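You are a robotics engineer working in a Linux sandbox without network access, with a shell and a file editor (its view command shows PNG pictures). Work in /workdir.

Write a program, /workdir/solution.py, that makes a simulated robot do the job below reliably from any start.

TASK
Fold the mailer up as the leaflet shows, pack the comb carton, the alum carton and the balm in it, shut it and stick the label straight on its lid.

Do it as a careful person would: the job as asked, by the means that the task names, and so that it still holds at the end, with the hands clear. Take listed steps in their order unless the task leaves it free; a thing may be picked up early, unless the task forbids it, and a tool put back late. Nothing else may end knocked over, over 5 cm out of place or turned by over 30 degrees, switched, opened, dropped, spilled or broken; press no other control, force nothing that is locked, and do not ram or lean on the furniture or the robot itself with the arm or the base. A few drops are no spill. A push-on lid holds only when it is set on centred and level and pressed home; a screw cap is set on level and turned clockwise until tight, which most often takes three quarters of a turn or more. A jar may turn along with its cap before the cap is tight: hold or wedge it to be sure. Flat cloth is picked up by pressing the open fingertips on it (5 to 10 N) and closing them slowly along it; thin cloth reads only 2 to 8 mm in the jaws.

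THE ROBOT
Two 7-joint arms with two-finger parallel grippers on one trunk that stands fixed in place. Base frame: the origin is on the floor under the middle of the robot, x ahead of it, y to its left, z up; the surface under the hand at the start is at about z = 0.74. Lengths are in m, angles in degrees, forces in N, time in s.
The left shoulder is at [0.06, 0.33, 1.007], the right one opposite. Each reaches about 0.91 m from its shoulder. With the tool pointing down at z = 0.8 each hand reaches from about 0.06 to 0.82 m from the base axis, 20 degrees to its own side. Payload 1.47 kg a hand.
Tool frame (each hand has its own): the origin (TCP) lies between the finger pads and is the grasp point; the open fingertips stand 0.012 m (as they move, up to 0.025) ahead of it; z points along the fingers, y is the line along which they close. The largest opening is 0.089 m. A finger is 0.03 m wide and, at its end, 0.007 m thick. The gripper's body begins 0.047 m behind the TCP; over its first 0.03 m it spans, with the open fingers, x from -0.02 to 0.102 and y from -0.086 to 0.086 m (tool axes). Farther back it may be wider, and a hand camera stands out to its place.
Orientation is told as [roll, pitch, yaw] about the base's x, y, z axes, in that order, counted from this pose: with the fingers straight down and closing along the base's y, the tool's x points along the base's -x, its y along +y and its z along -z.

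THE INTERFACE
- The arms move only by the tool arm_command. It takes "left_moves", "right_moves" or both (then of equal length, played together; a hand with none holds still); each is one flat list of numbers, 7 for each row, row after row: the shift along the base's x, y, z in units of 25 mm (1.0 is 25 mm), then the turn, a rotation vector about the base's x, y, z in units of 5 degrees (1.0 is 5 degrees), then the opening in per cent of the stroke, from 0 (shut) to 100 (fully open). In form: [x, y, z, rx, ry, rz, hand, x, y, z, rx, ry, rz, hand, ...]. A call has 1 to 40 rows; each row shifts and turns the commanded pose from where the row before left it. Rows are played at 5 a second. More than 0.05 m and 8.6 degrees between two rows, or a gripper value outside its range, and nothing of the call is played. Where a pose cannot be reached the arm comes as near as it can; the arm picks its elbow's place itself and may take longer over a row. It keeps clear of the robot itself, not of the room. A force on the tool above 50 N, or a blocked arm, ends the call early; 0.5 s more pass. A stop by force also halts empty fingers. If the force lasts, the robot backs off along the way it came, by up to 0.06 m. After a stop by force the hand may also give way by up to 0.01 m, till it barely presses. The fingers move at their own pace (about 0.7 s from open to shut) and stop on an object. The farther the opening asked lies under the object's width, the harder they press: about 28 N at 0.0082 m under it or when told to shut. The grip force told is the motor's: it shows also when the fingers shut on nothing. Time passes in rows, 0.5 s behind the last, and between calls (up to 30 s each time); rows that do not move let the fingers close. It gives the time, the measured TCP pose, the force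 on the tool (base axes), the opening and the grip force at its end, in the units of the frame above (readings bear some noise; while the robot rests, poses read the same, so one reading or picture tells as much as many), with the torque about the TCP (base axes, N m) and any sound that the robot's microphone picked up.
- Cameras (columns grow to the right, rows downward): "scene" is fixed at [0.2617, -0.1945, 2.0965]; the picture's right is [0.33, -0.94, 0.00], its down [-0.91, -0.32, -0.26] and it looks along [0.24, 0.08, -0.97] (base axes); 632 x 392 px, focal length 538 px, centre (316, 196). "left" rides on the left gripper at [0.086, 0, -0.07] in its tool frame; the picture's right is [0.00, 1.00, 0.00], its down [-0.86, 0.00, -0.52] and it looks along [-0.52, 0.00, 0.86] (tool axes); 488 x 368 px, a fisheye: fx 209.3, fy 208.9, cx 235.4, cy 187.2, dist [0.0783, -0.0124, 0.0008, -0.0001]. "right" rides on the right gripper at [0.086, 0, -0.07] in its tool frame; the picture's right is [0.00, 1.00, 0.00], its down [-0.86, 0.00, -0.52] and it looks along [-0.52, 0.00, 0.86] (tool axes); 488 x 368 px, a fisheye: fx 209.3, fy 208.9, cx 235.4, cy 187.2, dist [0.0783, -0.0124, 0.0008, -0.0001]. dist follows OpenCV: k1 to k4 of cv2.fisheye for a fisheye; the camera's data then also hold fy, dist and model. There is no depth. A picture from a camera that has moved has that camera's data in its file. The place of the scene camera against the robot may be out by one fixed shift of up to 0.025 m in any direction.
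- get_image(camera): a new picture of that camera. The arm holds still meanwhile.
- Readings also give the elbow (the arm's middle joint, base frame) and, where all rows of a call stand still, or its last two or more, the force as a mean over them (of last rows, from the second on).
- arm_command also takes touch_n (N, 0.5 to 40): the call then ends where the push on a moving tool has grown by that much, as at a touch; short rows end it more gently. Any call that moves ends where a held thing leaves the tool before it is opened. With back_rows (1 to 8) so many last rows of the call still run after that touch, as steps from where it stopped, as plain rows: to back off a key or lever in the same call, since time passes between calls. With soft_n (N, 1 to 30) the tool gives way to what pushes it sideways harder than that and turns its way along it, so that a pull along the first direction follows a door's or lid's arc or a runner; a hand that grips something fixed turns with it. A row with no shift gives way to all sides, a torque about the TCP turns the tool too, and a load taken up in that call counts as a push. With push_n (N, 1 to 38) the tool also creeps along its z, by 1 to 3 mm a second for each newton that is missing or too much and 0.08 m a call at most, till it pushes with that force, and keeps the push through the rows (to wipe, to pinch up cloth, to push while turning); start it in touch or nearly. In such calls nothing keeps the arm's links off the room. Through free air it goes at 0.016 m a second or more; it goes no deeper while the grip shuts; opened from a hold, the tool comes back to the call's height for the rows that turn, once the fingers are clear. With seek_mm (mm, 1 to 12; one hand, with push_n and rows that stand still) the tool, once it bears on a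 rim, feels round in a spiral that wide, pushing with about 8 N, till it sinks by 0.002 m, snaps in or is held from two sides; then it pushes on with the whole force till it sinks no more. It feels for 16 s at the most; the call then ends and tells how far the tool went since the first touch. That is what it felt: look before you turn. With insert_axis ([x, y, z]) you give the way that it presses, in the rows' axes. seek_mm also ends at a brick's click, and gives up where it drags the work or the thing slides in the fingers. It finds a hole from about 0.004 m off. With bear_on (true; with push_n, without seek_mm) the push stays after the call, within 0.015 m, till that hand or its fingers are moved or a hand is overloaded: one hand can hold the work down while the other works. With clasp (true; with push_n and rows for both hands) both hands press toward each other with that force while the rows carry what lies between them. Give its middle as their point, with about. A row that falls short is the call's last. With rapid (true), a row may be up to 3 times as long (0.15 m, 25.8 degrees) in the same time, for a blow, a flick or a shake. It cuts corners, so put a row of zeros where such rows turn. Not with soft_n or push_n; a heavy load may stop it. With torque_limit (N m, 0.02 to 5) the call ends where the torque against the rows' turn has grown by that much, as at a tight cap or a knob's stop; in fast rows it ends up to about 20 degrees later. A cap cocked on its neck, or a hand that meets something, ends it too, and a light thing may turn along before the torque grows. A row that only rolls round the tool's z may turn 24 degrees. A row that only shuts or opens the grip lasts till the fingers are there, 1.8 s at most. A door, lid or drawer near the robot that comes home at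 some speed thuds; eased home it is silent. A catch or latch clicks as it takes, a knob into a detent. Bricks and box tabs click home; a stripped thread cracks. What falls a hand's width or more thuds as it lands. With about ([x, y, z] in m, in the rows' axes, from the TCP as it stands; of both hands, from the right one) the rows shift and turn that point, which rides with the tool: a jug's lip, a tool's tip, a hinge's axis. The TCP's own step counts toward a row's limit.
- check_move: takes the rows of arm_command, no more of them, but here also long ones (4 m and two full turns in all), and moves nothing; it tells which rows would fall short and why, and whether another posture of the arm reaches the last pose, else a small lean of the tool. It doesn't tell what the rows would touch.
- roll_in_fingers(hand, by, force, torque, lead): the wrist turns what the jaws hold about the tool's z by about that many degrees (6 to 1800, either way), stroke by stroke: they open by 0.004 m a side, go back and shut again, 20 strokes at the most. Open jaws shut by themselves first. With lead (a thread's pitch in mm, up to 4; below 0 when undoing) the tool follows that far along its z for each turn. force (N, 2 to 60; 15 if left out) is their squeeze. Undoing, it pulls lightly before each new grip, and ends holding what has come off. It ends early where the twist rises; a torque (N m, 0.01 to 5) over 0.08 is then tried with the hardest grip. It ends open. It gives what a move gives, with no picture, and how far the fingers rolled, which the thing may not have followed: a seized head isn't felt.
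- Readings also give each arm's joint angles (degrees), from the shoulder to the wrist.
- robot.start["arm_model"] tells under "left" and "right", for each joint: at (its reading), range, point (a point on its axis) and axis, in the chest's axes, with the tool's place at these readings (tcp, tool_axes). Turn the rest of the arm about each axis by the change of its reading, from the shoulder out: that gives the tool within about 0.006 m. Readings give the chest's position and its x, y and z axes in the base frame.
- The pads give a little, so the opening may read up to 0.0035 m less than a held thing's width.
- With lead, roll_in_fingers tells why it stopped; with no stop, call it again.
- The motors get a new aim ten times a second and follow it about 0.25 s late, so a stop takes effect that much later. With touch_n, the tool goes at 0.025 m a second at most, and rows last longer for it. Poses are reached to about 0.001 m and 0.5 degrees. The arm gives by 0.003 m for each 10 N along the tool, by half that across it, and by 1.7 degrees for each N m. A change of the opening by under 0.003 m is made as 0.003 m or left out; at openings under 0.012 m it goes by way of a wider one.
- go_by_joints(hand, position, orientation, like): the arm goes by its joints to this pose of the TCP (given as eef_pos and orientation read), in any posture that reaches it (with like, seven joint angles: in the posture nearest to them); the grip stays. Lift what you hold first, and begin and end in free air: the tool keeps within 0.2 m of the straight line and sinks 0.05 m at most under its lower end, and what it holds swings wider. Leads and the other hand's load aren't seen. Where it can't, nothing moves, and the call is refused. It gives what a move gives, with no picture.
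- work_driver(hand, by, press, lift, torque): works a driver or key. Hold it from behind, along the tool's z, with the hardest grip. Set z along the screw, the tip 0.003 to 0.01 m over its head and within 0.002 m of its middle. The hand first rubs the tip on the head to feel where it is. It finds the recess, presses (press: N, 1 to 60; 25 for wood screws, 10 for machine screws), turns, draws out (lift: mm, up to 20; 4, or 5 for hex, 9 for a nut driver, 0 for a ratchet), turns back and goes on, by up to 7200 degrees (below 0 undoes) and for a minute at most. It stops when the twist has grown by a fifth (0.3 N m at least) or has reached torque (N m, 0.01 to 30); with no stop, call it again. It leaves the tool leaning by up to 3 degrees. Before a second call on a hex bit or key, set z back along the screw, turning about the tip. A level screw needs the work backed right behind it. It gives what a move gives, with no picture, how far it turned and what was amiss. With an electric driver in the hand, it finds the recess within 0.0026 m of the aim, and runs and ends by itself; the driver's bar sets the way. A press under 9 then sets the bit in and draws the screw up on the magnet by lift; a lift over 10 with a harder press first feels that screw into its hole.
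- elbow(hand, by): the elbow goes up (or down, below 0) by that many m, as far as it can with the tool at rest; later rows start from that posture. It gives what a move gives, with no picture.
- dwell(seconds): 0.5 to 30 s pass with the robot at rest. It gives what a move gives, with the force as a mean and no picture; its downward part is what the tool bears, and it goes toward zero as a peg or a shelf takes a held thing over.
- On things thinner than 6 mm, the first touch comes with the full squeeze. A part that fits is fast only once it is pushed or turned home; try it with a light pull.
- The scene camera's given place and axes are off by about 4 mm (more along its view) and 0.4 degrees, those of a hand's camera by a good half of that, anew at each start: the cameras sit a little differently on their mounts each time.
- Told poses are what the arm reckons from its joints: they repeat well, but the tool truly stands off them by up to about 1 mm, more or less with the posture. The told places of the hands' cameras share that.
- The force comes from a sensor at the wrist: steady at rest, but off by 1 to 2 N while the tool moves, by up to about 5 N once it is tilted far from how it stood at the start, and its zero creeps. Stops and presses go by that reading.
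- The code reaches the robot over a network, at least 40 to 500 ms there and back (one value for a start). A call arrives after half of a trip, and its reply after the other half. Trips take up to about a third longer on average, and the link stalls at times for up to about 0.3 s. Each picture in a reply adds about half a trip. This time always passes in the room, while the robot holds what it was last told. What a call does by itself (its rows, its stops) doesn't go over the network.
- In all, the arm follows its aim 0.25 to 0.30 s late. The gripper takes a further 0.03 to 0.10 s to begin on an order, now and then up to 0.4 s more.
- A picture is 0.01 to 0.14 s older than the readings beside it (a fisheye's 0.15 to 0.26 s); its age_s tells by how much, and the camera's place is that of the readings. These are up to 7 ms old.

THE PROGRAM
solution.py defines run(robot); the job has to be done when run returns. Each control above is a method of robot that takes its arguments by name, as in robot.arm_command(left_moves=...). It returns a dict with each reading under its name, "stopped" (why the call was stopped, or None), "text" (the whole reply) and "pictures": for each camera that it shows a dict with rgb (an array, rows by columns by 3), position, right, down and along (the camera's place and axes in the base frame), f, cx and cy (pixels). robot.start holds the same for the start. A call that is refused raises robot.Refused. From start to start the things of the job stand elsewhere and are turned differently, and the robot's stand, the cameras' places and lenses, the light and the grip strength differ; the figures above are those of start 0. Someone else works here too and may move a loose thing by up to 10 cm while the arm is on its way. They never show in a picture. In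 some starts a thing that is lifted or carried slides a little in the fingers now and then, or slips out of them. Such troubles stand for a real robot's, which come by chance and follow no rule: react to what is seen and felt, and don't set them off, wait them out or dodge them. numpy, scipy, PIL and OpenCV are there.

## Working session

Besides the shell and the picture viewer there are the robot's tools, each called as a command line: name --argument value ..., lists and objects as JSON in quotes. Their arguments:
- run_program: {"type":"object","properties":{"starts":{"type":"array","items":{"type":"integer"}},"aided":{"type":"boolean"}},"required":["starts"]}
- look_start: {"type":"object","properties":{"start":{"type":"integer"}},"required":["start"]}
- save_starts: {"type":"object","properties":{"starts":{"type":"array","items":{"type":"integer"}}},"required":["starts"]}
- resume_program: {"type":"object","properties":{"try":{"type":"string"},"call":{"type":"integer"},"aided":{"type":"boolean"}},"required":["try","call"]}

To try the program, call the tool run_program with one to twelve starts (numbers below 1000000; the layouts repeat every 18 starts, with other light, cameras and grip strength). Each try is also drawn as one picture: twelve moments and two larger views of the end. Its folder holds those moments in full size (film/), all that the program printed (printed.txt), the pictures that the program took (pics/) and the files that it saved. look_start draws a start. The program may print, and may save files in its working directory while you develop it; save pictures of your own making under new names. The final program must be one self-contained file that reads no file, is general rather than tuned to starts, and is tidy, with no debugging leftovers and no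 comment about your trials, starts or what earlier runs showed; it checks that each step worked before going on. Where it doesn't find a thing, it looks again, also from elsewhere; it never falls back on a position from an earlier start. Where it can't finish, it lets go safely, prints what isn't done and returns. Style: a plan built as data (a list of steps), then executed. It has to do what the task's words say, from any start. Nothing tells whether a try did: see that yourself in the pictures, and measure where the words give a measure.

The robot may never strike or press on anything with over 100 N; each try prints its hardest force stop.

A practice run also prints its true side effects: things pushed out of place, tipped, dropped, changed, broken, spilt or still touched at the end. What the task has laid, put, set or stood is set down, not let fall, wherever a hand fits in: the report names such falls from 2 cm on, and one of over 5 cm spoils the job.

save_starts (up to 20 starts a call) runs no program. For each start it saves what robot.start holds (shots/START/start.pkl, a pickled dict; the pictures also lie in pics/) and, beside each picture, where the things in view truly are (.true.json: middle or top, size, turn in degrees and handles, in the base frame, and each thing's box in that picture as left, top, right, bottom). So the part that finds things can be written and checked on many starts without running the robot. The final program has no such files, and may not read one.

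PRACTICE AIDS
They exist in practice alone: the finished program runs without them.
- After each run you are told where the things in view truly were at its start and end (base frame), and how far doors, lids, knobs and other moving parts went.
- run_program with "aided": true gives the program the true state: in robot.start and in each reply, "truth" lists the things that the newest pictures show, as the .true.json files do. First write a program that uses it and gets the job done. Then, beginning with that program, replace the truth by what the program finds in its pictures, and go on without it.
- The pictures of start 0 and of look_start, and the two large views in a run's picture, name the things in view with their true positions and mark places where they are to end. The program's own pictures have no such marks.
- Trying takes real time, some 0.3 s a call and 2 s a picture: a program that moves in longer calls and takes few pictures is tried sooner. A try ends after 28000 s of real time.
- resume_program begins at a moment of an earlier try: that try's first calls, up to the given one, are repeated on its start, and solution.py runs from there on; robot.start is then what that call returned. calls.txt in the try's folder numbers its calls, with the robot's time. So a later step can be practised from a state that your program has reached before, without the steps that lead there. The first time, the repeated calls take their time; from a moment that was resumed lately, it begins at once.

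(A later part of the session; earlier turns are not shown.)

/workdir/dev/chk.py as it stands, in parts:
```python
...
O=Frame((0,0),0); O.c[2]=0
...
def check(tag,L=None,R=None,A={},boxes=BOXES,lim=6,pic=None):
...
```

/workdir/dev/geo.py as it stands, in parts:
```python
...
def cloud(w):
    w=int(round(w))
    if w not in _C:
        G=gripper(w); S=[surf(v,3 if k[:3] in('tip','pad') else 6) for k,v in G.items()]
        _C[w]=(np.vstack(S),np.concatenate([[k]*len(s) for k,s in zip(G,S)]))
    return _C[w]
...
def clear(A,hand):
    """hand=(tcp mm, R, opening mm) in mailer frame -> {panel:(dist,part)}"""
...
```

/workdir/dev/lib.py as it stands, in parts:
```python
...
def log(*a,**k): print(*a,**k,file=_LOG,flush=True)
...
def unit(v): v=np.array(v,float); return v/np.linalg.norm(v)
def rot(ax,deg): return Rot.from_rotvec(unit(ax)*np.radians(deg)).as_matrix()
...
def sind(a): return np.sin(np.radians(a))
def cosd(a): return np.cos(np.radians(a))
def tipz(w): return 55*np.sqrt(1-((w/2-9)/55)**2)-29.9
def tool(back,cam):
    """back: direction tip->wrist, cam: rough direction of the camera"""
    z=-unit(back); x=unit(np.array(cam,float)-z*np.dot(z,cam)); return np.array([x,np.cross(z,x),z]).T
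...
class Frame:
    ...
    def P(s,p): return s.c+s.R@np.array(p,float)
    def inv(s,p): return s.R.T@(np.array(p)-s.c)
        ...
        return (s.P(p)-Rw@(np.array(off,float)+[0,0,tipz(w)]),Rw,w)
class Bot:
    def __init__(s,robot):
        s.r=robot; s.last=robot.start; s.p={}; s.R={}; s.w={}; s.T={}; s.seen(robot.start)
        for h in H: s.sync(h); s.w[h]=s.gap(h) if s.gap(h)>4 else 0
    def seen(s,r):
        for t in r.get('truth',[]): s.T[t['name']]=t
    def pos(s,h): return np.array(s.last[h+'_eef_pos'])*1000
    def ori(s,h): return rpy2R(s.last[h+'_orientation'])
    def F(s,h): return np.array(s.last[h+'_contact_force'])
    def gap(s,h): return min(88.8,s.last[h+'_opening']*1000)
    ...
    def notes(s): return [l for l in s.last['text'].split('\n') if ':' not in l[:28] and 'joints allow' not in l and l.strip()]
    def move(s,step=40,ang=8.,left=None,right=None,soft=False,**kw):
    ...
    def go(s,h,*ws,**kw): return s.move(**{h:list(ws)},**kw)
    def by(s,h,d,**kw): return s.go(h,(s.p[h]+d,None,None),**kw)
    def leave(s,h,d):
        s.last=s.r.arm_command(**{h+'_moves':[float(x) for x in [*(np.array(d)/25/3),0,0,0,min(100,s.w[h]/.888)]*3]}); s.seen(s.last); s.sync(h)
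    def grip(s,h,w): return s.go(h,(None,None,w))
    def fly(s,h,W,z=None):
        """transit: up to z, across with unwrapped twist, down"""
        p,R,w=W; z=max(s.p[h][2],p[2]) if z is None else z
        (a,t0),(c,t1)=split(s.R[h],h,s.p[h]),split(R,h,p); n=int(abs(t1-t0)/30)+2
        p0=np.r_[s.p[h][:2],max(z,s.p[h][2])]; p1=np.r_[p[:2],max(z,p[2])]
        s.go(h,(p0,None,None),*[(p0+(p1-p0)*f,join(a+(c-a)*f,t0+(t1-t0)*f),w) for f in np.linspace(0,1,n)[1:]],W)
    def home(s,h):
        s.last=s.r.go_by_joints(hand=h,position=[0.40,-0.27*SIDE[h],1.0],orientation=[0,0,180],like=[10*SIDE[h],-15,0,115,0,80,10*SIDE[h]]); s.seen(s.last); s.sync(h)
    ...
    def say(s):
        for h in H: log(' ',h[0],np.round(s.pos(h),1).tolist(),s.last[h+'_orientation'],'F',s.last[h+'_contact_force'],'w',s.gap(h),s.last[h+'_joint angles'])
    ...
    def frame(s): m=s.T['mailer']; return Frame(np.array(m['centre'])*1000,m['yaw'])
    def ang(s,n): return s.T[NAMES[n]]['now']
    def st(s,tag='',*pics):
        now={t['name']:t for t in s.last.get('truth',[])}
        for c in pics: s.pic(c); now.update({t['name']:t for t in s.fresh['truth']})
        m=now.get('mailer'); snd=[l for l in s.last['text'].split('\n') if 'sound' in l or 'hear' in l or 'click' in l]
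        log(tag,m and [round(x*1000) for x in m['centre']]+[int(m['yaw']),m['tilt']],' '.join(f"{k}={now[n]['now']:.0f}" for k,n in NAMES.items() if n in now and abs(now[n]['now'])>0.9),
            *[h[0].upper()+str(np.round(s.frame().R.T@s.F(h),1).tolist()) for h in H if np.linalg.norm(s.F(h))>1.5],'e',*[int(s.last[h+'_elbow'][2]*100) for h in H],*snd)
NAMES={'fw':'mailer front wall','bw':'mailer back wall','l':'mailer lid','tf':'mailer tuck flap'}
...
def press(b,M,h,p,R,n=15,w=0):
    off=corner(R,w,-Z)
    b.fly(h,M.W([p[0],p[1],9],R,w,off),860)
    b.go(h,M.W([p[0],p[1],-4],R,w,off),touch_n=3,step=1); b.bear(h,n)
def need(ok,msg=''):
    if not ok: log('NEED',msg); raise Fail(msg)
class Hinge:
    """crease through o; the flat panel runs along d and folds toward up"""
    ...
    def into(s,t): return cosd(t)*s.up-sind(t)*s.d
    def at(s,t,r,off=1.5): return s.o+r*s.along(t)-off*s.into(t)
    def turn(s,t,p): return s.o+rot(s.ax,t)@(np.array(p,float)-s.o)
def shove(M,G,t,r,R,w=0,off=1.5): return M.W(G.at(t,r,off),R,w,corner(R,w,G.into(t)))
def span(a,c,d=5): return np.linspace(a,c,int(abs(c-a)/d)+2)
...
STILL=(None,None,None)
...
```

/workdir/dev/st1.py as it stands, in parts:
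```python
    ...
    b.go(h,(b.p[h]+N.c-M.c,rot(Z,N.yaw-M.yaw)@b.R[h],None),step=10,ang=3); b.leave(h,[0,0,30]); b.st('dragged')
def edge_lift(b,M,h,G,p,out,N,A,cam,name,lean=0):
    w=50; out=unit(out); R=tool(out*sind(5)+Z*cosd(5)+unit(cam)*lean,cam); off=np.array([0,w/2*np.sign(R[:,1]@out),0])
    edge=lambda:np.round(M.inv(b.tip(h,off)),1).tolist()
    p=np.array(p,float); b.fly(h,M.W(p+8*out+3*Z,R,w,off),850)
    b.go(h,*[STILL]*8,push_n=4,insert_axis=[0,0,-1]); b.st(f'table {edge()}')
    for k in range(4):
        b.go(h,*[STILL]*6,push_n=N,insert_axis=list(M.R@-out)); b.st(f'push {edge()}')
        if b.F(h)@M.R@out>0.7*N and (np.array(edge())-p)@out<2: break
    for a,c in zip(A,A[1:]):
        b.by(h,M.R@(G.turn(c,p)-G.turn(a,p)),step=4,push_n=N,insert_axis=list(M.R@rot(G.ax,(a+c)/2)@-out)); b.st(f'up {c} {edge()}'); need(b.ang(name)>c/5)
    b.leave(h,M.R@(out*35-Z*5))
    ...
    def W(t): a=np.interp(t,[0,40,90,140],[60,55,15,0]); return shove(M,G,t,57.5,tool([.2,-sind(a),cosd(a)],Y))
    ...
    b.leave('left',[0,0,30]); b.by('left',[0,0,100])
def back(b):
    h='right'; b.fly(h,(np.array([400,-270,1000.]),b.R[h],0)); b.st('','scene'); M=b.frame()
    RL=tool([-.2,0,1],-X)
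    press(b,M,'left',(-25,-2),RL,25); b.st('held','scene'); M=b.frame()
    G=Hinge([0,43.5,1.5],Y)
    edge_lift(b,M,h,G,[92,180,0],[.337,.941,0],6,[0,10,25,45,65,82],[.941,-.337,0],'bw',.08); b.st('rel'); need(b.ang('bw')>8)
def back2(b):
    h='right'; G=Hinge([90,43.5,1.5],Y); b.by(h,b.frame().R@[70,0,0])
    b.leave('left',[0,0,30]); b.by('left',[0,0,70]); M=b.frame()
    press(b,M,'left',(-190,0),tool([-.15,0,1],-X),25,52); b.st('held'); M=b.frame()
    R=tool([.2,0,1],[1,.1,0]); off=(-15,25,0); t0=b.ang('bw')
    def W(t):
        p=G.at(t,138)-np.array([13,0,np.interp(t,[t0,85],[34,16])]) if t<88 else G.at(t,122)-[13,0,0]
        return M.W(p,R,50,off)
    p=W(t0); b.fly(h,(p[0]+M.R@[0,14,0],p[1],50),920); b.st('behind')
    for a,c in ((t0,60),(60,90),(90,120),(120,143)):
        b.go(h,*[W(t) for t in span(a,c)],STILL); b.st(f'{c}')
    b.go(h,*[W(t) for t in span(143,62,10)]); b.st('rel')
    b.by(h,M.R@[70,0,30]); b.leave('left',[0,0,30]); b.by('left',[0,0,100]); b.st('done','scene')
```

resume_program --try "021_start17" --call 28 --aided true

```text
start 17: the program ran to its end; ended at 91 s after 12 calls; force stops 0; side effects: order box is still touched; picture: runs/023_start17/film.png
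truly, at the start (base frame, m): mailer middle [0.523, 0.006, 0.741], turned -84.0 degrees; comb carton middle [0.725, 0.213, 0.748], turned 43.0 degrees; mailer inside top [0.527, 0.006, 0.743], turned -84.0 degrees; alum carton middle [0.626, 0.296, 0.748], turned 26.0 degrees; balm middle [0.421, 0.208, 0.748], turned -79.0 degrees; label middle [0.534, -0.373, 0.815], turned -97.0 degrees; mailer left inner wall middle [0.505, 0.192, 0.741], turned to -0.0 degrees (shut 90.0, open 0.0); mailer left wall top middle [0.508, 0.157, 0.741], turned to -0.0 degrees (shut 90.0, open 0.0); mailer left outer wall middle [0.512, 0.121, 0.741], turned to -0.0 degrees (shut 90.0, open 0.0); mailer left front ear middle [0.44, 0.097, 0.741], turned to -0.0 degrees (shut 90.0, open 0.0); mailer left back ear middle [0.587, 0.112, 0.741], turned to 0.0 degrees (shut 90.0, open 0.0); mailer right front ear middle [0.459, -0.1, 0.741], turned to -0.0 degrees (shut 90.0, open 0.0); mailer front wall middle [0.448, -0.002, 0.741], turned to 0.0 degrees (shut 90.0, open 0.0); mailer left lid wing middle [0.662, 0.116, 0.741], turned to 0.0 degrees (shut 90.0, open 0.0); mailer right outer wall middle [0.535, -0.109, 0.741], turned to -0.0 degrees (shut 90.0, open 0.0); mailer right wall top middle [0.539, -0.145, 0.741], turned to -0.0 degrees (shut 90.0, open 0.0)
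truly, at the end (base frame, m): mailer middle [0.501, 0.002, 0.741], turned -87.0 degrees; comb carton middle [0.725, 0.213, 0.748], turned 43.0 degrees; mailer inside top [0.505, 0.002, 0.743], turned -87.0 degrees; alum carton middle [0.626, 0.296, 0.748], turned 26.0 degrees; balm middle [0.421, 0.208, 0.748], turned -79.0 degrees; label middle [0.534, -0.373, 0.815], turned -97.0 degrees; mailer front wall middle [0.45, 0.0, 0.773], turned to 76.5 degrees (shut 90.0, open 0.0); mailer right lid wing middle [0.654, -0.086, 0.744], turned to -0.3 degrees (shut 90.0, open 0.0); mailer back wall middle [0.577, 0.006, 0.742], turned to 1.4 degrees (shut 90.0, open 0.0); mailer right back ear middle [0.58, -0.093, 0.742], turned to 0.1 degrees (shut 90.0, open 0.0); mailer left outer wall middle [0.496, 0.118, 0.742], turned to 0.1 degrees (shut 90.0, open 0.0); mailer lid middle [0.651, 0.009, 0.744], turned to 0.2 degrees (shut 90.0, open 0.0); mailer left back ear middle [0.571, 0.104, 0.742], turned to 0.6 degrees (shut 90.0, open 0.0); mailer right front ear middle [0.451, -0.098, 0.77], turned to -13.1 degrees (shut 90.0, open 0.0); mailer right outer wall middle [0.506, -0.114, 0.741], turned to 0.0 degrees (shut 90.0, open 0.0); mailer tuck flap middle [0.722, 0.012, 0.746], turned to -0.3 degrees (shut 90.0, open 0.0)
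truly, parts that move: mailer left inner wall turns from 90 (shut) to 0 (open) degrees: -0 at the start, -0 to -0 on the way, -0 at the end; mailer left wall top turns from 90 (shut) to 0 (open) degrees: -0 at the start, -0 to -0 on the way, -0 at the end; mailer left outer wall turns from 90 (shut) to 0 (open) degrees: -0 at the start, -0 to 0.1 on the way, 0.1 at the end; mailer left front ear turns from 90 (shut) to 0 (open) degrees: -0 at the start, -13.1 to -0 on the way, -13.1 at the end; mailer left back ear turns from 90 (shut) to 0 (open) degrees: 0 at the start, 0 to 0.7 on the way, 0.6 at the end; mailer right front ear turns from 90 (shut) to 0 (open) degrees: -0 at the start, -13.1 to -0 on the way, -13.1 at the end; mailer front wall turns from 90 (shut) to 0 (open) degrees: 0 at the start, 0 to 76.5 on the way, 76.5 at the end; mailer left lid wing turns from 90 (shut) to 0 (open) degrees: 0 at the start, 0 to 0.1 on the way, 0.1 at the end
```

```bash
cd /workdir; dev/last 1 200 | tail -n +7
```

```text
push [90.4, 178.6, 2.3] [501, 2, 741, -87, 0] fw=76 lfe=-13 rfe=-13 L[-4.8, -7.2, 24.7] R[0.4, 6.9, 1.5] e 124 112
up 10 [91.0, 176.7, 23.3] [501, 2, 741, -87, 0] fw=76 bw=6 l=4 lfe=-13 rfe=-13 rlw=4 L[-4.6, -7.0, 24.5] R[1.2, 4.9, -0.4] e 124 113
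up 25 [90.4, 163.3, 56.8] [501, 2, 741, -87, 0] fw=76 bw=2 lfe=-13 rfe=-13 L[-3.0, -5.1, 18.0] e 124 115
NEED 
FAILED at call 40
```

```bash
cd /workdir/dev; python - <<'E'
s=open('st1.py').read()
s=s.replace("cam,name,lean=0):\n    w=50; out=unit(out); R=tool(out*sind(5)+Z*cosd(5)+unit(cam)*lean,cam);","cam,name,down=4):\n    w=50; out=unit(out); R=tool(out*sind(5)+Z*cosd(5),cam);")
s=s.replace("push_n=4,insert_axis=[0,0,-1]); b.st(f'table","push_n=down,insert_axis=[0,0,-1]); b.st(f'table")
s=s.replace("b.go(h,*[STILL]*6,push_n=N,insert_axis=list(M.R@-out))","b.go(h,*[STILL]*6,push_n=9,insert_axis=list(M.R@-out))").replace("out>0.7*N and","out>6.5 and")
s=s.replace("""    edge_lift(b,M,h,G,[92,180,0],[.337,.941,0],6,[0,10,25,45,65,82],[.941,-.337,0],'bw',.08); b.st('rel'); need(b.ang('bw')>8)
""","""    edge_lift(b,M,h,G,[90,180.6,0],[.337,.941,0],6,[0,10,25,42],[.941,-.337,0],'bw',7); b.st('rel'); need(b.ang('bw')>3)
    out=np.array([.337,.941,0]); p=np.array([90,180.6,0]); R=tool([.2,0,1],[.941,-.337,0]); off=(0,25,0); t0=b.ang('bw')
    b.go(h,M.W(G.turn(t0,p)+out*30,R,50,off),M.W(p+out*5+4*Z,R,50,off))
    b.go(h,*[STILL]*8,push_n=5,insert_axis=list(M.R@-out)); b.st('again')
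    A=[t0,25,45,65,82]
    for a,c in zip(A,A[1:]):
        b.by(h,M.R@(G.turn(c,p)-G.turn(a,p)),step=8,push_n=4,insert_axis=list(M.R@rot(G.ax,min(45,(a+c)/2))@-out)); b.st(f'up {c}')
    b.leave(h,M.R@(out*80-Z*25)); b.st('rel')
""")
s=s.replace("b.by(h,b.frame().R@[70,0,0])","b.by(h,b.frame().R@[60,20,0])")
open('st1.py','w').write(s)
E
./mk 28 back,back2
```

```text
(no output)
```

resume_program --try "021_start17" --call 28 --aided true

```text
start 17: the program ran to its end; ended at 121 s after 28 calls; force stops 1, the hardest at 50 N; side effects: order box left inner is still touched; picture: runs/024_start17/film.png
truly, at the start (base frame, m): mailer middle [0.523, 0.006, 0.741], turned -84.0 degrees; comb carton middle [0.725, 0.213, 0.748], turned 43.0 degrees; mailer inside top [0.527, 0.006, 0.743], turned -84.0 degrees; alum carton middle [0.626, 0.296, 0.748], turned 26.0 degrees; balm middle [0.421, 0.208, 0.748], turned -79.0 degrees; label middle [0.534, -0.373, 0.815], turned -97.0 degrees; mailer left inner wall middle [0.505, 0.192, 0.741], turned to -0.0 degrees (shut 90.0, open 0.0); mailer left wall top middle [0.508, 0.157, 0.741], turned to -0.0 degrees (shut 90.0, open 0.0); mailer left outer wall middle [0.512, 0.121, 0.741], turned to -0.0 degrees (shut 90.0, open 0.0); mailer left front ear middle [0.44, 0.097, 0.741], turned to -0.0 degrees (shut 90.0, open 0.0); mailer left back ear middle [0.587, 0.112, 0.741], turned to 0.0 degrees (shut 90.0, open 0.0); mailer right front ear middle [0.459, -0.1, 0.741], turned to -0.0 degrees (shut 90.0, open 0.0); mailer front wall middle [0.448, -0.002, 0.741], turned to 0.0 degrees (shut 90.0, open 0.0); mailer left lid wing middle [0.662, 0.116, 0.741], turned to 0.0 degrees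 (shut 90.0, open 0.0); mailer right outer wall middle [0.535, -0.109, 0.741], turned to -0.0 degrees (shut 90.0, open 0.0); mailer right wall top middle [0.539, -0.145, 0.741], turned to -0.0 degrees (shut 90.0, open 0.0)
truly, at the end (base frame, m): mailer middle [0.501, 0.002, 0.742], turned -88.0 degrees; comb carton middle [0.725, 0.213, 0.748], turned 43.0 degrees; mailer inside top [0.505, 0.002, 0.743], turned -88.0 degrees; alum carton middle [0.626, 0.296, 0.748], turned 26.0 degrees; balm middle [0.421, 0.208, 0.748], turned -79.0 degrees; label middle [0.534, -0.373, 0.815], turned -97.0 degrees; mailer left inner wall middle [0.494, 0.189, 0.741], turned to 0.3 degrees (shut 90.0, open 0.0); mailer left wall top middle [0.495, 0.154, 0.742], turned to -0.3 degrees (shut 90.0, open 0.0); mailer left outer wall middle [0.496, 0.118, 0.742], turned to -0.0 degrees (shut 90.0, open 0.0); mailer right lid wing middle [0.653, -0.087, 0.753], turned to 0.1 degrees (shut 90.0, open 0.0); mailer tuck flap middle [0.721, 0.011, 0.76], turned to -0.0 degrees (shut 90.0, open 0.0); mailer left front ear middle [0.442, 0.098, 0.77], turned to -13.1 degrees (shut 90.0, open 0.0); mailer left back ear middle [0.571, 0.104, 0.745], turned to 0.6 degrees (shut 90.0, open 0.0); mailer lid middle [0.651, 0.008, 0.753], turned to -1.3 degrees (shut 90.0, open 0.0); mailer right back ear middle [0.579, -0.094, 0.745], turned to 0.1 degrees (shut 90.0, open 0.0); mailer left lid wing middle [0.646, 0.103, 0.753], turned to 0.1 degrees (shut 90.0, open 0.0)
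truly, parts that move: mailer left inner wall turns from 90 (shut) to 0 (open) degrees: -0 at the start, -0.2 to 0.3 on the way, 0.3 at the end; mailer left wall top turns from 90 (shut) to 0 (open) degrees: -0 at the start, -0.4 to -0 on the way, -0.3 at the end; mailer left outer wall turns from 90 (shut) to 0 (open) degrees: -0 at the start, -0.1 to 0.1 on the way, -0 at the end; mailer left front ear turns from 90 (shut) to 0 (open) degrees: -0 at the start, -13.1 to -0 on the way, -13.1 at the end; mailer left back ear turns from 90 (shut) to 0 (open) degrees: 0 at the start, 0 to 0.7 on the way, 0.6 at the end; mailer right front ear turns from 90 (shut) to 0 (open) degrees: -0 at the start, -13.1 to -0 on the way, -13.1 at the end; mailer front wall turns from 90 (shut) to 0 (open) degrees: 0 at the start, 0 to 76.5 on the way, 75.1 at the end; mailer left lid wing turns from 90 (shut) to 0 (open) degrees: 0 at the start, 0 to 0.1 on the way, 0.1 at the end
```

```bash
cd /workdir; dev/last 1 200 | tail -n +5
```

```text
table [93.7, 190.9, -0.1] [501, 2, 741, -87, 0] fw=76 lfe=-13 rfe=-13 L[-4.7, -7.0, 24.6] R[1.8, 0.4, 6.5] e 124 108
push [90.7, 182.5, 0.7] [502, 2, 741, -87, 0] fw=76 lfe=-13 rfe=-13 L[-4.7, -7.0, 24.5] R[1.4, 3.3, 5.9] e 124 109
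push [89.6, 178.6, 1.0] [502, 2, 741, -87, 0] fw=76 lfe=-13 rfe=-13 L[-4.7, -7.2, 24.8] R[1.3, 9.3, 4.1] e 124 110
up 10 [90.9, 176.5, 20.0] [501, 2, 741, -87, 0] fw=76 bw=6 l=4 lfe=-13 rfe=-13 rlw=4 L[-4.5, -7.3, 24.7] R[2.1, 6.3, -0.2] e 124 110
up 25 [91.2, 166.3, 54.4] [501, 2, 741, -87, 0] fw=76 bw=16 l=12 lfe=-13 rfe=-13 rlw=5 L[-4.4, -7.3, 24.7] R[0.8, 5.7, -0.5] e 124 112
up 42 [91.2, 144.5, 89.7] [501, 2, 741, -88, 0] fw=76 bw=32 l=14 lfe=-13 rfe=-13 rlw=5 L[-4.1, -7.2, 24.6] R[1.3, 4.9, 1.3] e 124 115
rel [501, 2, 741, -88, 0] fw=76 bw=7 l=-2 lfe=-13 rfe=-13 rlw=1 L[-3.8, -7.0, 24.7] e 124 113
again [501, 2, 741, -88, 0] fw=76 bw=7 l=-2 lfe=-13 rfe=-13 L[-3.8, -6.7, 24.2] R[1.5, 4.7, 2.5] e 124 107
up 25 [501, 2, 741, -88, 0] fw=76 bw=21 l=4 lfe=-13 rfe=-13 rlw=6 L[-3.8, -6.7, 24.1] R[2.1, 2.8, -0.3] e 124 110
up 45 [501, 2, 741, -88, 0] fw=76 bw=6 l=-1 lfe=-13 rfe=-13 L[-3.7, -6.5, 23.8] e 124 113
up 65 [501, 2, 741, -88, 0] fw=76 bw=6 lfe=-13 rfe=-13 L[-3.4, -6.3, 23.7] e 124 116
up 82 [502, 2, 741, -88, 0] fw=76 bw=6 lfe=-13 rfe=-13 L[-3.6, -6.3, 23.6] e 124 119
rel [502, 2, 741, -88, 0] fw=76 bw=6 lfe=-13 rfe=-13 L[-3.4, -6.2, 23.8] e 124 114
== back2 from call 49
held [501, 2, 742, -88, 0] fw=75 bw=7 lfe=-13 L[-2.3, -7.1, 24.6] e 126 114
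STOP stopped in row 11 (right hand): the force on the tool passed its limit at 50 N (the readings are from after the stop); the commanded pose is now the measured one
  l [497.7, 180.7, 766.7] [-0.6, -7.9, -88.3] F [-1.4, 0.2, 3.5] w 52.1 [16.6, 18.3, 0.4, 131.7, 15.8, 28.9, 94.9]
  r [725.0, -83.7, 766.3] [-1.1, -11.0, 97.8] F [0.8, -0.4, 3.1] w 49.9 [170.4, -77.7, -116.7, 54.2, -54.3, 70.3, 118.1]
FAILED at call 56
```

```bash
cd /workdir/dev; python - <<'E'
s=open('st1.py').read()
s=s[:s.index('def back(b):')]
s+='''def back(b):
    h='right'; b.fly(h,(np.array([400,-270,1000.]),b.R[h],0)); b.st('','scene'); M=b.frame()
    RL=tool([-.2,0,1],-X)
    press(b,M,'left',(-25,-2),RL,25); b.st('held','scene'); M=b.frame()
    G=Hinge([0,43.5,1.5],Y)
    edge_lift(b,M,h,G,[90,180.6,0],[.337,.941,0],6,[0,10,25,42,60],[.941,-.337,0],'bw',7); b.st('rel'); need(b.ang('bw')>10)
def WB(t):
    G=Hinge([50,43.5,1.5],Y); R=tool([sind(38),0,cosd(38)],Y); r=np.interp(t,[90,125],[168,110])
    return O.W(G.at(t,r,np.interp(t,[0,40,88],[30,26,1.5])),R,0,(-15,-7,0))
def back2(b):
    h='right'; M=b.frame(); W=lambda t:M.T(WB(t)); p=W(14)
    b.fly(h,(p[0]+M.R@[45,0,0],p[1],0),900); b.go(h,p); b.st('under')
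    b.go(h,*[W(t) for t in span(14,76)],STILL); b.st('76')
    b.go(h,*[W(t) for t in span(76,30,10)]); b.st('rel')
    b.leave('left',[0,0,30]); b.by('left',[0,0,70]); M=b.frame()
    press(b,M,'left',(-190,0),tool([-.15,0,1],-X),25,52); b.st('held'); M=b.frame()
    for a,c in ((30,90),(90,120),(120,143)):
        b.go(h,*[W(t) for t in span(a,c)],STILL); b.st(f'{c}')
    b.go(h,*[W(t) for t in span(143,60,10)]); b.st('rel')
    b.by(h,M.R@[60,0,20]); b.leave('left',[0,0,30]); b.by('left',[0,0,100]); b.st('done','scene'); b.say()
'''
open('st1.py','w').write(s)
s=open('lib.py').read()
s=s.replace("class Bot:","    def T(s,W): return (s.P(W[0]),s.R@W[1],W[2])\nO=Frame((0,0),0); O.c[2]=0\nclass Bot:")
s=s.replace("for f in np.linspace(0,1,n)[1:]],W)\n","""for f in np.linspace(0,1,n)[1:]])
        if abs(s.swivel(h))>15: a=s.swivel(h); s.last=s.r.elbow(hand=h,by=0.3); s.seen(s.last); log('  elbow',h,round(a),'->',round(s.swivel(h)),s.last[h+'_joint angles'])
        s.go(h,W)
    def swivel(s,h):
        sh=np.array([60,-330*SIDE[h],1007.]); a=unit(s.pos(h)-s.ori(h)[:,2]*247-sh); e=np.array(s.last[h+'_elbow'])*1000-sh; n=unit(np.cross(Z,a))
        return np.degrees(np.arctan2(e@n,e@np.cross(a,n)))
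""")
s=s.replace("*[int(s.last[h+'_elbow'][2]*100) for h in H]","*[int(s.swivel(h)) for h in H]")
open('lib.py','w').write(s)
E
cat > s/t.py <<'E'
from chk import *
exec(open('/workdir/dev/st1.py').read())
for t in (14,30,60,76,90,120,143):
    L=O.W([-190,0,3],tool([-.15,0,1],-X),52) if t>80 else O.W([-25,-2,3],tool([-.2,0,1],-X),0,(15,0,0))
    check(str(t),L,WB(t),dict(fw=77,bw=t,lfe=-13,rfe=-13),lim=10)
E
./py s/t.py; ./mk 28 back,back2
```

```text
14: l{table:(3.0,tip+),floor:(0.0,tip+),fw:(2.9,link-)} r{table:(5.8,tip+),tf:(-1.2,pad-)} gap((166.6),body,bbox) | a186 | a201 | a200 | a184
30: l{table:(3.0,tip+),floor:(0.0,tip+),fw:(2.9,link-)} r{tf:(-1.1,pad-)} gap((161.2),body,bbox) | a182 | a197 | a196 | a187
60: l{table:(3.0,tip+),floor:(0.0,tip+),fw:(2.9,link-)} r{tf:(-0.5,pad-)} gap((107.9),body,tip-) | a173 | a173 | a173 | a173
76: l{table:(3.0,tip+),floor:(0.0,tip+),fw:(2.9,link-),bw:(7.8,link+),l:(8.4,link+)} r{tf:(-0.8,pad-)} gap((73.6),body,tip-) | a149 | a149 | a149 | a149
90: l{table:(0.8,tip+),liw:(-1.4,tip+)} r{l:(9.9,tip+),tf:(-0.0,pad-)} gap((207.5),bbox,tip-) | a296 | a296 | a276 | a296
120: l{table:(0.8,tip+),liw:(-1.4,tip+)} r{l:(-1.4,tip+),rlw:(-1.0,pad+)} gap((199.0),bbox,tip-) | a291 | a291 | a261 | a291
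143: l{table:(0.8,tip+),liw:(-1.4,tip+)} r{l:(-1.4,tip+),rlw:(-1.4,pad+)} gap((203.3),bbox,pad-) | rj4 a291 | a291 | a246 | a291
```

```bash
cd /workdir/dev; sed -i 's/R,0,(-15,-7,0))/R,0,(-15,np.interp(t,[90,105],[-7,7]),0))/' st1.py; ./py s/t.py | tail -2; ./mk 28 back,back2
```

```text
120: l{table:(0.8,tip+),liw:(-1.4,tip+)} r{l:(-0.0,tip+),rlw:(7.9,pad+)} gap((187.8),bbox,tip-) | a279 | a279 | a250 | a280
143: l{table:(0.8,tip+),liw:(-1.4,tip+)} r{l:(-0.0,tip+)} gap((191.1),bbox,tip-) | rj4 a280 | a280 | a239 | a280
```

resume_program --try "021_start17" --call 28 --aided true

```text
start 17: the program ran to its end; ended at 143 s after 39 calls; force stops 0; side effects: none; picture: runs/025_start17/film.png
truly, at the start (base frame, m): mailer middle [0.523, 0.006, 0.741], turned -84.0 degrees; comb carton middle [0.725, 0.213, 0.748], turned 43.0 degrees; mailer inside top [0.527, 0.006, 0.743], turned -84.0 degrees; alum carton middle [0.626, 0.296, 0.748], turned 26.0 degrees; balm middle [0.421, 0.208, 0.748], turned -79.0 degrees; label middle [0.534, -0.373, 0.815], turned -97.0 degrees; mailer left inner wall middle [0.505, 0.192, 0.741], turned to -0.0 degrees (shut 90.0, open 0.0); mailer left wall top middle [0.508, 0.157, 0.741], turned to -0.0 degrees (shut 90.0, open 0.0); mailer left outer wall middle [0.512, 0.121, 0.741], turned to -0.0 degrees (shut 90.0, open 0.0); mailer left front ear middle [0.44, 0.097, 0.741], turned to -0.0 degrees (shut 90.0, open 0.0); mailer left back ear middle [0.587, 0.112, 0.741], turned to 0.0 degrees (shut 90.0, open 0.0); mailer right front ear middle [0.459, -0.1, 0.741], turned to -0.0 degrees (shut 90.0, open 0.0); mailer front wall middle [0.448, -0.002, 0.741], turned to 0.0 degrees (shut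 90.0, open 0.0); mailer left lid wing middle [0.662, 0.116, 0.741], turned to 0.0 degrees (shut 90.0, open 0.0); mailer right outer wall middle [0.535, -0.109, 0.741], turned to -0.0 degrees (shut 90.0, open 0.0); mailer right wall top middle [0.539, -0.145, 0.741], turned to -0.0 degrees (shut 90.0, open 0.0)
truly, at the end (base frame, m): mailer middle [0.501, 0.002, 0.741], turned -88.0 degrees; comb carton middle [0.725, 0.213, 0.748], turned 43.0 degrees; mailer inside top [0.505, 0.002, 0.743], turned -88.0 degrees; alum carton middle [0.626, 0.296, 0.748], turned 26.0 degrees; balm middle [0.421, 0.208, 0.748], turned -79.0 degrees; label middle [0.534, -0.373, 0.815], turned -97.0 degrees; mailer right lid wing middle [0.588, -0.089, 0.84], turned to 1.2 degrees (shut 90.0, open 0.0); mailer left lid wing middle [0.58, 0.101, 0.839], turned to 0.1 degrees (shut 90.0, open 0.0); mailer left inner wall middle [0.493, 0.189, 0.741], turned to 0.6 degrees (shut 90.0, open 0.0); mailer left wall top middle [0.495, 0.154, 0.742], turned to -0.6 degrees (shut 90.0, open 0.0); mailer tuck flap middle [0.609, 0.007, 0.907], turned to 1.3 degrees (shut 90.0, open 0.0); mailer left back ear middle [0.552, 0.103, 0.77], turned to -1.1 degrees (shut 90.0, open 0.0); mailer left outer wall middle [0.496, 0.118, 0.742], turned to 0.1 degrees (shut 90.0, open 0.0); mailer lid middle [0.584, 0.006, 0.841], turned to 1.2 degrees (shut 90.0, open 0.0); mailer right back ear middle [0.561, -0.094, 0.77], turned to -1.1 degrees (shut 90.0, open 0.0); mailer front wall middle [0.45, 0.0, 0.773], turned to 76.4 degrees (shut 90.0, open 0.0)
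truly, parts that move: mailer left inner wall turns from 90 (shut) to 0 (open) degrees: -0 at the start, -0 to 0.9 on the way, 0.6 at the end; mailer left wall top turns from 90 (shut) to 0 (open) degrees: -0 at the start, -0.9 to -0 on the way, -0.6 at the end; mailer left outer wall turns from 90 (shut) to 0 (open) degrees: -0 at the start, -0.1 to 2.4 on the way, 0.1 at the end; mailer left front ear turns from 90 (shut) to 0 (open) degrees: -0 at the start, -13.1 to -0 on the way, -13.1 at the end; mailer left back ear turns from 90 (shut) to 0 (open) degrees: 0 at the start, -2.4 to 0.7 on the way, -1.1 at the end; mailer right front ear turns from 90 (shut) to 0 (open) degrees: -0 at the start, -13.1 to -0 on the way, -13.1 at the end; mailer front wall turns from 90 (shut) to 0 (open) degrees: 0 at the start, 0 to 76.5 on the way, 76.4 at the end; mailer left lid wing turns from 90 (shut) to 0 (open) degrees: 0 at the start, 0 to 0.1 on the way, 0.1 at the end
```

```bash
cd /workdir; dev/last 1 200 | tail -n +3
```

```text
  elbow right -56 -> -15 [20.6, -49.0, -14.8, 160.1, -3.0, 40.4, 9.7]
 [500, 3, 742, -87, 0] fw=76 lfe=-13 rfe=-13 e 7 -14
held [501, 3, 741, -87, 0] fw=76 lfe=-13 rfe=-13 L[-6.2, -9.1, 25.5] R[1.6, -0.4, -0.2] e 2 -14
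table [92.4, 190.0, -1.2] [501, 3, 741, -87, 0] fw=76 lfe=-13 rfe=-13 L[-5.2, -7.5, 24.5] R[1.2, -0.2, 7.4] e 2 5
push [89.6, 182.4, 0.1] [501, 2, 741, -87, 0] fw=76 lfe=-13 rfe=-13 L[-5.2, -7.7, 24.6] R[2.4, 3.9, 7.1] e 2 5
push [88.5, 178.9, 0.2] [501, 2, 741, -87, 0] fw=76 lfe=-13 rfe=-13 L[-5.1, -7.8, 24.8] R[0.6, 10.3, 3.0] e 2 5
up 10 [89.9, 177.0, 19.1] [501, 2, 741, -87, 0] fw=76 bw=5 l=4 lfe=-13 rfe=-13 rlw=3 L[-4.9, -8.2, 25.0] R[1.3, 5.7, -0.1] e 2 5
up 25 [90.3, 166.6, 53.6] [501, 2, 741, -87, 0] fw=76 bw=16 l=12 lfe=-13 rfe=-13 rlw=3 L[-4.7, -7.8, 24.2] R[1.1, 5.1, -0.1] e 2 5
up 42 [90.0, 145.4, 88.6] [501, 2, 741, -88, 0] fw=76 bw=31 l=14 lfe=-13 rfe=-13 rlw=3 L[-4.3, -7.5, 24.1] R[1.4, 5.4, 2.1] e 2 4
up 60 [90.0, 112.8, 118.1] [501, 2, 741, -88, 0] fw=76 bw=49 l=14 lfe=-13 rfe=-13 rlw=3 L[-3.0, -6.7, 23.9] R[0.7, 4.6, 3.9] e 2 3
rel [501, 2, 741, -88, 0] fw=76 bw=13 lfe=-13 rfe=-13 rlw=1 L[-3.0, -6.6, 23.7] e 2 4
== back2 from call 47
  elbow right -16 -> -16 [-5.1, 53.0, 23.7, 60.5, 20.6, 65.4, -1.0]
under [501, 2, 741, -88, 0] fw=76 bw=15 lfe=-13 rfe=-13 rlw=1 L[-3.0, -6.8, 24.7] R[2.3, 0.8, 0.5] e 2 -17
76 [502, 2, 741, -88, 0] fw=76 bw=69 l=9 tf=2 lfe=-13 rfe=-13 rlw=1 L[-2.9, -6.3, 24.7] R[2.1, 1.8, 0.7] e 2 -11
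rel [502, 2, 741, -88, 0] fw=76 bw=29 tf=1 lfe=-13 rfe=-13 rlw=1 L[-2.9, -6.2, 24.8] R[2.4, 1.1, 0.6] e 2 -16
held [501, 2, 742, -88, 0] tf=1 lfe=-13 rlw=1 L[-2.2, -7.3, 26.3] R[2.2, 0.9, 0.7] e 0 -16
90 [501, 2, 745, -88, 2] l=8 tf=1 lfe=-13 low=2 rlw=1 L[-2.2, -7.2, 26.2] R[2.1, 1.9, 0.4] e 0 -7
120 [501, 2, 742, -88, 0] l=6 tf=1 lfe=-13 rlw=1 L[-2.2, -7.2, 26.3] R[2.8, 2.5, 1.4] e 0 -6
143 [501, 2, 742, -88, 0] fw=76 l=11 tf=1 lbe=-2 rfe=-13 rbe=-2 rlw=1 L[-2.0, -7.0, 26.3] R[1.0, 2.7, 2.7] e 0 -6
rel [501, 2, 742, -88, 0] l=1 tf=1 lfe=-13 lbe=-1 rbe=-1 rlw=1 L[-2.0, -6.8, 24.4] R[1.9, 1.0, 0.6] e 0 -13
done [501, 2, 741, -88, 0] l=1 tf=1 lfe=-13 lbe=-1 rbe=-1 rlw=1 R[2.0, 1.2, 0.9] e 0 -12
  l [493.9, 180.0, 876.1] [0.1, -8.8, -88.2] F [-0.3, -0.3, -0.1] w 51.5 [16.5, 3.2, -0.5, 130.1, 12.0, 44.4, 99.4]
  r [663.2, -122.6, 913.1] [-38.1, -0.1, -178.1] F [1.3, -2.0, 0.9] w 0.0 [-11.8, 35.3, 25.4, 88.1, 28.1, 57.7, -7.9]
== end at call 67
```

```bash
cd /workdir/dev; cat > st2.py <<'E'
def Whold(s,w=0,up=0):
    """s: side of the holder"""
    R=tool([s*sind(15),0,cosd(15)],[s,0,0]); return O.W([s*52,-43.5,38+up],R,w)
def Wear(s,e,t,wall,r=29,z=27):
    Gw=Hinge([s*80,e*43.5,1.5],e*Y); G=Hinge(Gw.at(wall,z,0),s*X,Gw.into(wall))
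    return shove(O,G,t,r,tool([s*sind(30),0,cosd(30)],[-s,0,0]))
def lifted(W,d): return (W[0]+d,W[1],W[2])
def Wside(s,t):
    """t: direction of the inner wall, 0 flat, 90 up, 270 home"""
    tau=np.interp(t,[0,120,180,225,260],[40,40,20,10,0]); R=tool([s*sind(tau),0,cosd(tau)],-Y); y=np.sign(R[0,1])*s
    if t<=90:
        G=Hinge([s*83.2,0,1.5],s*X); r=np.interp(t,[40,90],[115,109]); gap=max(0,(135-r)*np.tan(np.radians(50-t))+4*(t<45))
        return O.W(G.at(t,r,1.5+gap),R,0,(0,-7*y,0))
    G=Hinge([s*79.7,0,67],s*X); p=G.at(t,42,5); k=np.interp(t,[150,170],[7,0])
    w=np.interp(t,[90,150],[0,45]) if t<150 else max(45*(t<180),(84.7-s*p[0])/cosd(tau))
    return O.W(p,R,w,(0,-(w/2+k)*y,0))
def rolled(W,s,piv,a):
    G=Hinge([-s*piv,0,0],s*X); return (G.turn(a,W[0]),rot(G.ax,a)@W[1],W[2])
def take(b,s):
    h=H[s>0]; M=b.frame()
    b.fly(h,M.T(lifted(Whold(s,44),[0,-6,45])),900); b.go(h,M.T(lifted(Whold(s,44),[0,-6,0])))
    b.go(h,M.T(Whold(s,14))); b.grip(h,0); b.st(f'grip {b.gap(h)}')
    b.go(h,*[STILL]*6,push_n=4,insert_axis=[0,0,-1]); b.st('down',H[s<0])
def ears(b,s):
    h=H[s>0]; M=b.frame()
    for e,wall,top in ((1,71,160),(-1,90,147)):
        W=lambda t:M.T(Wear(s,e,t,wall)); p=lifted(W(-25),M.R@[0,e*6,0])
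        b.fly(h,lifted(p,M.R@[s*35,0,60]),900); b.go(h,p); b.st('behind',h)
        for a,c in ((-25,60),(60,top)): b.go(h,*[W(t) for t in span(a,c,10)],STILL); b.st(f'{c}')
        b.go(h,*[W(t) for t in span(top,80,15)]); b.by(h,M.R@[s*40,0,60]); b.st('rel')
def side(b,s):
    h,g=H[s>0],H[s<0]; M=b.frame(); piv,a=(218,11) if s<0 else (85,22)
    P=(M.inv(b.p[g]),M.R.T@b.R[g],0); W=lambda t:M.T(Wside(s,t)); t0=35 if s<0 else 52
    end=Hinge([-s*piv,0,0],s*X).turn(a,[s*219,0,0]); R=Wside(s,0)[1]; y=np.sign(R[0,1])*s
    U=lambda du,dz:M.W(end+[s*du,0,dz],R,0,(0,-7*y,0))
    b.fly(h,U(40,10),930); b.go(g,*[M.T(rolled(P,s,piv,k)) for k in span(0,a)]); b.st('rolled',h)
    b.go(h,U(10,-32),U(-20,-32)); b.st('under')
    b.move(**{h:[W(t0)],g:[M.T(P)]},step=8); b.st('flat')
    for a,c in ((t0,90),(90,140),(140,180),(180,225),(225,262)):
        b.go(h,*[W(t) for t in span(a,c,8)],STILL); b.st(f'{c} w{b.gap(h):.0f}')
    b.grip(h,0); b.st(f'pinch {b.gap(h)}'); log(b.notes())
    b.grip(h,30); b.st('open'); b.by(h,[0,0,70]); b.st('up',h,'scene')
def left1(b):
    b.fly('left',(np.array([400,270,1000.]),b.R['left'],0)); take(b,1); ears(b,-1)
def left2(b): side(b,-1)
E
cat > s/t.py <<'E'
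from chk import *
exec(open('/workdir/dev/st2.py').read())
pics=[]
for s in (1,):
  Hd=Whold(-s,3); n='lr'[s>0]
  def ck(tag,W,A,**k): check(tag,*((Hd,W) if s>0 else (W,Hd)),A,**k)
  ck('start',lifted(Wear(s,1,-25,71),[0,6,0]),dict(fw=90,bw=71),lim=8)
  for t in (0,45,90,130,160): ck(f'be{t}',Wear(s,1,t,71),{'fw':90,'bw':71,n+'be':t},lim=5)
  for t in (0,90,147): ck(f'fe{t}',Wear(s,-1,t,90),{'fw':90,'bw':71,n+'be':80,n+'fe':t},lim=5)
  for t in (35,52,90,140,180,225,262):
    ck(f'side{t}',Wside(s,t),{'fw':90,'bw':71,n+'be':90,n+'fe':90,n+'ow':min(t,90),n+'wt':max(0,t-90)/2,n+'iw':max(0,t-90)/2},lim=5,pic=pics if t in (180,) else None)
import cv2; cv2.imwrite('/tmp/a.png',np.vstack(pics))
E
./py s/t.py | sed 's/l{fw:([^}]*}//'
```

```text
start:  r{bw:(6.6,pad-),tf:(1.4,cam),rbe:(-0.2,pad-),rlw:(-1.3,body)} gap((117.2),body,cam) | a201 | a214 | lj4 a214 | a206
be0:  r{rbe:(-1.4,pad-)} gap((128.5),bbox,cam) | a220 | a235 | lj4 a236 | a225
be45:  r{rbe:(-0.9,pad-),rlw:(4.8,body)} gap((111.5),bbox,cam) | a214 | a222 | lj4 a222 | a217
be90:  r{rbe:(-0.0,tip-),rlw:(-1.5,body)} gap((86.2),bbox,cam) | a198 | a198 | lj4 a198 | a198
be130:  r{rbe:(-0.0,tip+),rlw:(-1.4,link+)} gap((69.2),bbox,cam) | a178 | a180 | lj4 a180 | a180
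be160:  r{bw:(3.3,pad+),rbe:(-0.5,pad+),rlw:(-1.5,body)} gap((69.3),bbox,cam) | a167 | a174 | lj4 a174 | a172
fe0:  r{rfe:(-1.3,pad+)} gap((90.7),bbox,cam) | rIK25 rj4 a198 | a205 | lj4 a203 | a205
fe90:  r{rfe:(-0.0,tip+)} gap((76.1),bbox,cam) | a192 | a192 | lj4 a192 | a192
fe147:  r{fw:(2.5,link-),rfe:(-1.5,pad-)} gap((51.1),bbox,cam) | a167 | a167 | lj4 a167 | a167
side35:  r{riw:(-1.4,pad+)} gap((214.8),bbox,link+) | a287 | a311 | lj4 rj7 a311 | a311
side52:  r{riw:(-1.3,pad+)} gap((185.0),bbox,link+) | a274 | rj7 a282 | lj4 rj7 a282 | a282
side90:  r{riw:(-0.0,tip+)} gap((116.5),bbox,pad+) | rj7 a214 | rj7 a214 | lj4 rIK95 rj7 a214 | a214
side140:  r{riw:(-1.3,tip+)} gap((83.2),bbox,link+) | rj4 a180 | rj7 a180 | lj4 rIK33 rj7 a179 | rIK116 rj7 a179
side180:  r{rfe:(3.2,tip-),row:(-0.0,tip-),rwt:(4.8,tip-),riw:(-1.0,tip+)} gap((45.1),bbox,link+) | a132 | rj7 a132 | lj4 a132 | rj7 a132
side225:  r{rfe:(3.3,tip-),rbe:(3.3,tip-),row:(0.1,tip-),riw:(-0.1,tip+)} gap((49.7),bbox,link+) | a108 | a108 | lj4 a108 | rj7 a108
side262:  r{rfe:(3.3,pad-),rbe:(3.3,tip-),row:(0.1,pad-),rwt:(1.5,pad-),riw:(0.2,tip+)} gap((50.7),bbox,body) | a88 | a88 | lj4 a87 | a88
```

```bash
cd /workdir/dev; python - <<'E'
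s=open('st2.py').read()
s=s.replace("def Wear(s,e,t,wall,r=29,z=27):","def Wear(s,e,t,wall,r=29):\n    z=np.interp(t,[60,120],[14,22]); f=np.interp(t,[10,70],[0,-.36])*(e>0)")
s=s.replace("tool([s*sind(30),0,cosd(30)],[-s,0,0]))","tool([s*sind(40),f,cosd(40)],[-s,0,1]))")
s=s.replace("R=tool([s*sind(tau),0,cosd(tau)],-Y); y=","R=rot(Y,s*tau)@tool([0,-np.interp(t,[60,140],[0,.2]),1],Y); y=")
s=s.replace("G=Hinge([s*83.2,0,1.5],s*X); r=","G=Hinge([s*83.2,-15,1.5],s*X); r=").replace("G=Hinge([s*79.7,0,67],s*X)","G=Hinge([s*79.7,-15,67],s*X)").replace("[s*219,0,0]","[s*219,-15,0]")
s=s.replace("return O.W(p,R,w,(0,-(w/2+k)*y,0))","return O.W(p,R,w,(-15*(t>140),-(w/2+k)*y,0)) if 0 else O.W(p+R[:,2]*-3*np.clip((t-60)/80,0,1),R,w,(0,-(w/2+k)*y,0))")
open('st2.py','w').write(s)
E
sed -i 's/^BOXES=.*/BOXES=[(390,0,-90),(480,0,-90),(430,110,-105),(430,-60,-80)]/' chk.py; ./py s/t.py | sed 's/l{fw:([^}]*}//'
```

```text
start:  r{l:(6.2,cam),tf:(7.2,cam),rbe:(-1.5,pad-),rlw:(2.6,body)} gap((132.8),bbox,cam) | a232 | a236 | a234 | a232
be0:  r{table:(-5.0,tip+),rbe:(-1.4,tip-),row:(0.4,pad-)} gap((145.1),bbox,cam) | a250 | a254 | a251 | a251
be45:  r{table:(1.7,tip-),rbe:(-0.0,tip-),row:(-1.3,tip-)} gap((121.3),bbox,cam) | a225 | a227 | a220 | a226
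be90:  r{rfe:(2.1,link-),rbe:(-0.0,tip-)} gap((94.7),bbox,cam) | rj7 a199 | a199 | a214 | a199
be130:  r{floor:(4.0,tip-),rfe:(-1.1,link-),rbe:(-0.0,tip+),row:(4.2,tip-)} gap((71.7),bbox,cam) | rj7 a178 | a178 | a192 | a178
be160:  r{table:(3.1,tip-),floor:(0.1,tip-),fw:(3.1,body),bw:(4.3,tip+),rfe:(-1.5,body),rbe:(-0.0,tip+)} gap((65.4),bbox,cam) | a167 | a167 | a184 | a167
fe0:  r{rfe:(-1.3,pad+),row:(2.9,tip+)} gap((113.3),bbox,cam) | a234 | a234 | a221 | a234
fe90:  r{table:(0.2,tip+),rfe:(-0.0,tip+),row:(-1.3,tip-)} gap((98.0),bbox,cam) | a218 | a220 | a212 | a218
fe147:  r{table:(4.2,tip+),floor:(1.2,tip+),rfe:(-1.2,pad-),row:(3.7,tip-)} gap((72.6),bbox,cam) | a195 | a195 | a187 | a195
side35:  r{riw:(-1.4,pad-)} gap((214.0),bbox,link-) | a310 | a310 | a307 | a310
side52:  r{riw:(-1.3,pad-)} gap((184.1),bbox,link-) | a280 | a280 | a280 | a280
side90:  r{riw:(-0.7,tip-)} gap((115.0),bbox,pad-) | a211 | a211 | a211 | a211
side140:  r{riw:(-1.3,tip-)} gap((80.6),bbox,link-) | a176 | a176 | a166 | a176
side180:  r{rfe:(3.2,tip+),row:(-0.0,tip+),rwt:(4.7,tip+),riw:(-1.0,tip-)} gap((40.8),bbox,link-) | a128 | a128 | a128 | a128
side225:  r{rfe:(3.3,tip+),row:(0.1,tip+),riw:(-0.1,tip-)} gap((45.4),bbox,link-) | a103 | a103 | a99 | a103
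side262:  r{fw:(3.5,pad-),rfe:(3.3,tip+),row:(0.1,pad+),rwt:(1.5,pad+),riw:(0.2,tip-)} gap((50.4),bbox,body) | a84 | a84 | a65 | a84
```

```bash
cd /workdir/dev; cat > s/t.py <<'E'
from chk import *
exec(open('/workdir/dev/st2.py').read())
def ori(a,f,tw): return Rot.from_rotvec([np.radians(f),np.radians(a),0]).as_matrix()@rot(Z,tw)@tool(Z,-Y)
def Wb(R,t,z,wall=71,r=29):
    Gw=Hinge([80,43.5,1.5],Y); G=Hinge(Gw.at(wall,z,0),X,Gw.into(wall)); c=G.at(t,r); n=G.into(t)
    P=geo.cloud(0)[0]; P=P[P[:,2]>tipz(0)-12]@R.T; tip=R[:,2]*tipz(0)
    return (c-tip-n*((P-tip)@n).max(),R,0)
res=[]
for a in (10,20,30,40):
  for f in (-10,0,10,20):
    for tw in (0,-30,-60,-90):
      for z in (20,32):
        R=ori(a,f,tw); out=[]
        for t,walls in ((-20,(66,76)),(30,(72,88)),(90,(68,78)),(150,(58,72))):
            m=(99,'')
            for wl in walls:
                c=geo.clear(dict(fw=90,bw=wl,rfe=-13,rbe=t),Wb(R,t,z))
                m=min(m,*[(float(d),k+':'+p) for k,(d,p) in c.items() if k!='rbe' and not(k=='bw' and t>140)])
            out.append(m)
        res.append((a,f,tw,z,out))
for name,key in (('all',lambda r:min(o[0] for o in r[4])),('start',lambda r:min(o[0] for o in r[4][:2])),('end',lambda r:min(o[0] for o in r[4][2:]))):
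    print(name)
    for r in sorted(res,key=key)[::-1][:6]: print(r)
E
time ./py s/t.py
```

```text
all
(40, 20, -90, 32, [(5.3, 'rlw:body'), (17.8, 'row:tip-'), (10.3, 'rlw:link+'), (6.1, 'rlw:link+')])
(40, 20, -90, 20, [(-0.3, 'table:tip-'), (6.4, 'row:tip-'), (12.2, 'rfe:link-'), (3.4, 'rfe:link-')])
(40, 10, -90, 20, [(0.7, 'table:tip-'), (6.0, 'row:tip-'), (3.5, 'rlw:body'), (-1.0, 'rlw:link+')])
(30, 20, -90, 20, [(-1.2, 'rlw:body'), (7.8, 'row:tip-'), (11.3, 'rfe:link-'), (1.3, 'fw:link-')])
(30, 10, -90, 32, [(-1.2, 'rlw:body'), (3.4, 'l:cam'), (-1.2, 'rlw:link+'), (-0.5, 'rlw:link+')])
(40, 20, -60, 20, [(-1.3, 'rlw:body'), (6.9, 'rlw:body'), (13.9, 'rlw:link+'), (2.2, 'rfe:body')])
start
(40, -10, -60, 32, [(6.1, 'rlw:body'), (6.9, 'rlw:body'), (-1.5, 'rlw:link+'), (-1.5, 'rlw:link+')])
(40, 20, -90, 32, [(5.3, 'rlw:body'), (17.8, 'row:tip-'), (10.3, 'rlw:link+'), (6.1, 'rlw:link+')])
(40, -10, -90, 32, [(5.2, 'rlw:body'), (14.8, 'rlw:body'), (-1.3, 'rlw:body'), (-1.5, 'rlw:link+')])
(40, 10, -90, 32, [(5.1, 'rlw:body'), (18.0, 'row:tip-'), (-0.0, 'rlw:link+'), (-1.5, 'rlw:link+')])
(40, 0, -90, 32, [(4.8, 'rlw:body'), (16.6, 'rlw:body'), (-1.2, 'rlw:body'), (-1.5, 'rlw:link+')])
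(40, 0, -90, 20, [(1.7, 'table:tip-'), (7.0, 'row:tip-'), (-0.3, 'rlw:body'), (-1.5, 'rlw:body')])
end
(40, 20, -30, 20, [(-1.5, 'rlw:link+'), (-0.9, 'rlw:link+'), (19.1, 'bw:tip+'), (18.8, 'rfe:body')])
(30, 20, -30, 32, [(-1.5, 'rlw:body'), (-1.5, 'rlw:body'), (19.1, 'bw:tip+'), (18.5, 'l:pad+')])
(20, 20, -30, 32, [(-1.5, 'rlw:link+'), (-1.5, 'rlw:link+'), (20.2, 'bw:tip+'), (18.4, 'l:pad+')])
(10, 20, -30, 32, [(-1.5, 'l:body'), (-1.5, 'rlw:body'), (21.0, 'rlw:pad+'), (18.4, 'l:pad+')])
(40, 20, -30, 32, [(-1.5, 'rlw:link+'), (-1.2, 'rlw:link+'), (18.3, 'bw:tip+'), (18.8, 'l:pad+')])
(30, 20, -30, 20, [(-1.4, 'rlw:body'), (-1.3, 'rlw:body'), (19.8, 'bw:tip+'), (16.7, 'rfe:body')])
real	0m30.400s
user	0m28.236s
sys	0m2.077s
```

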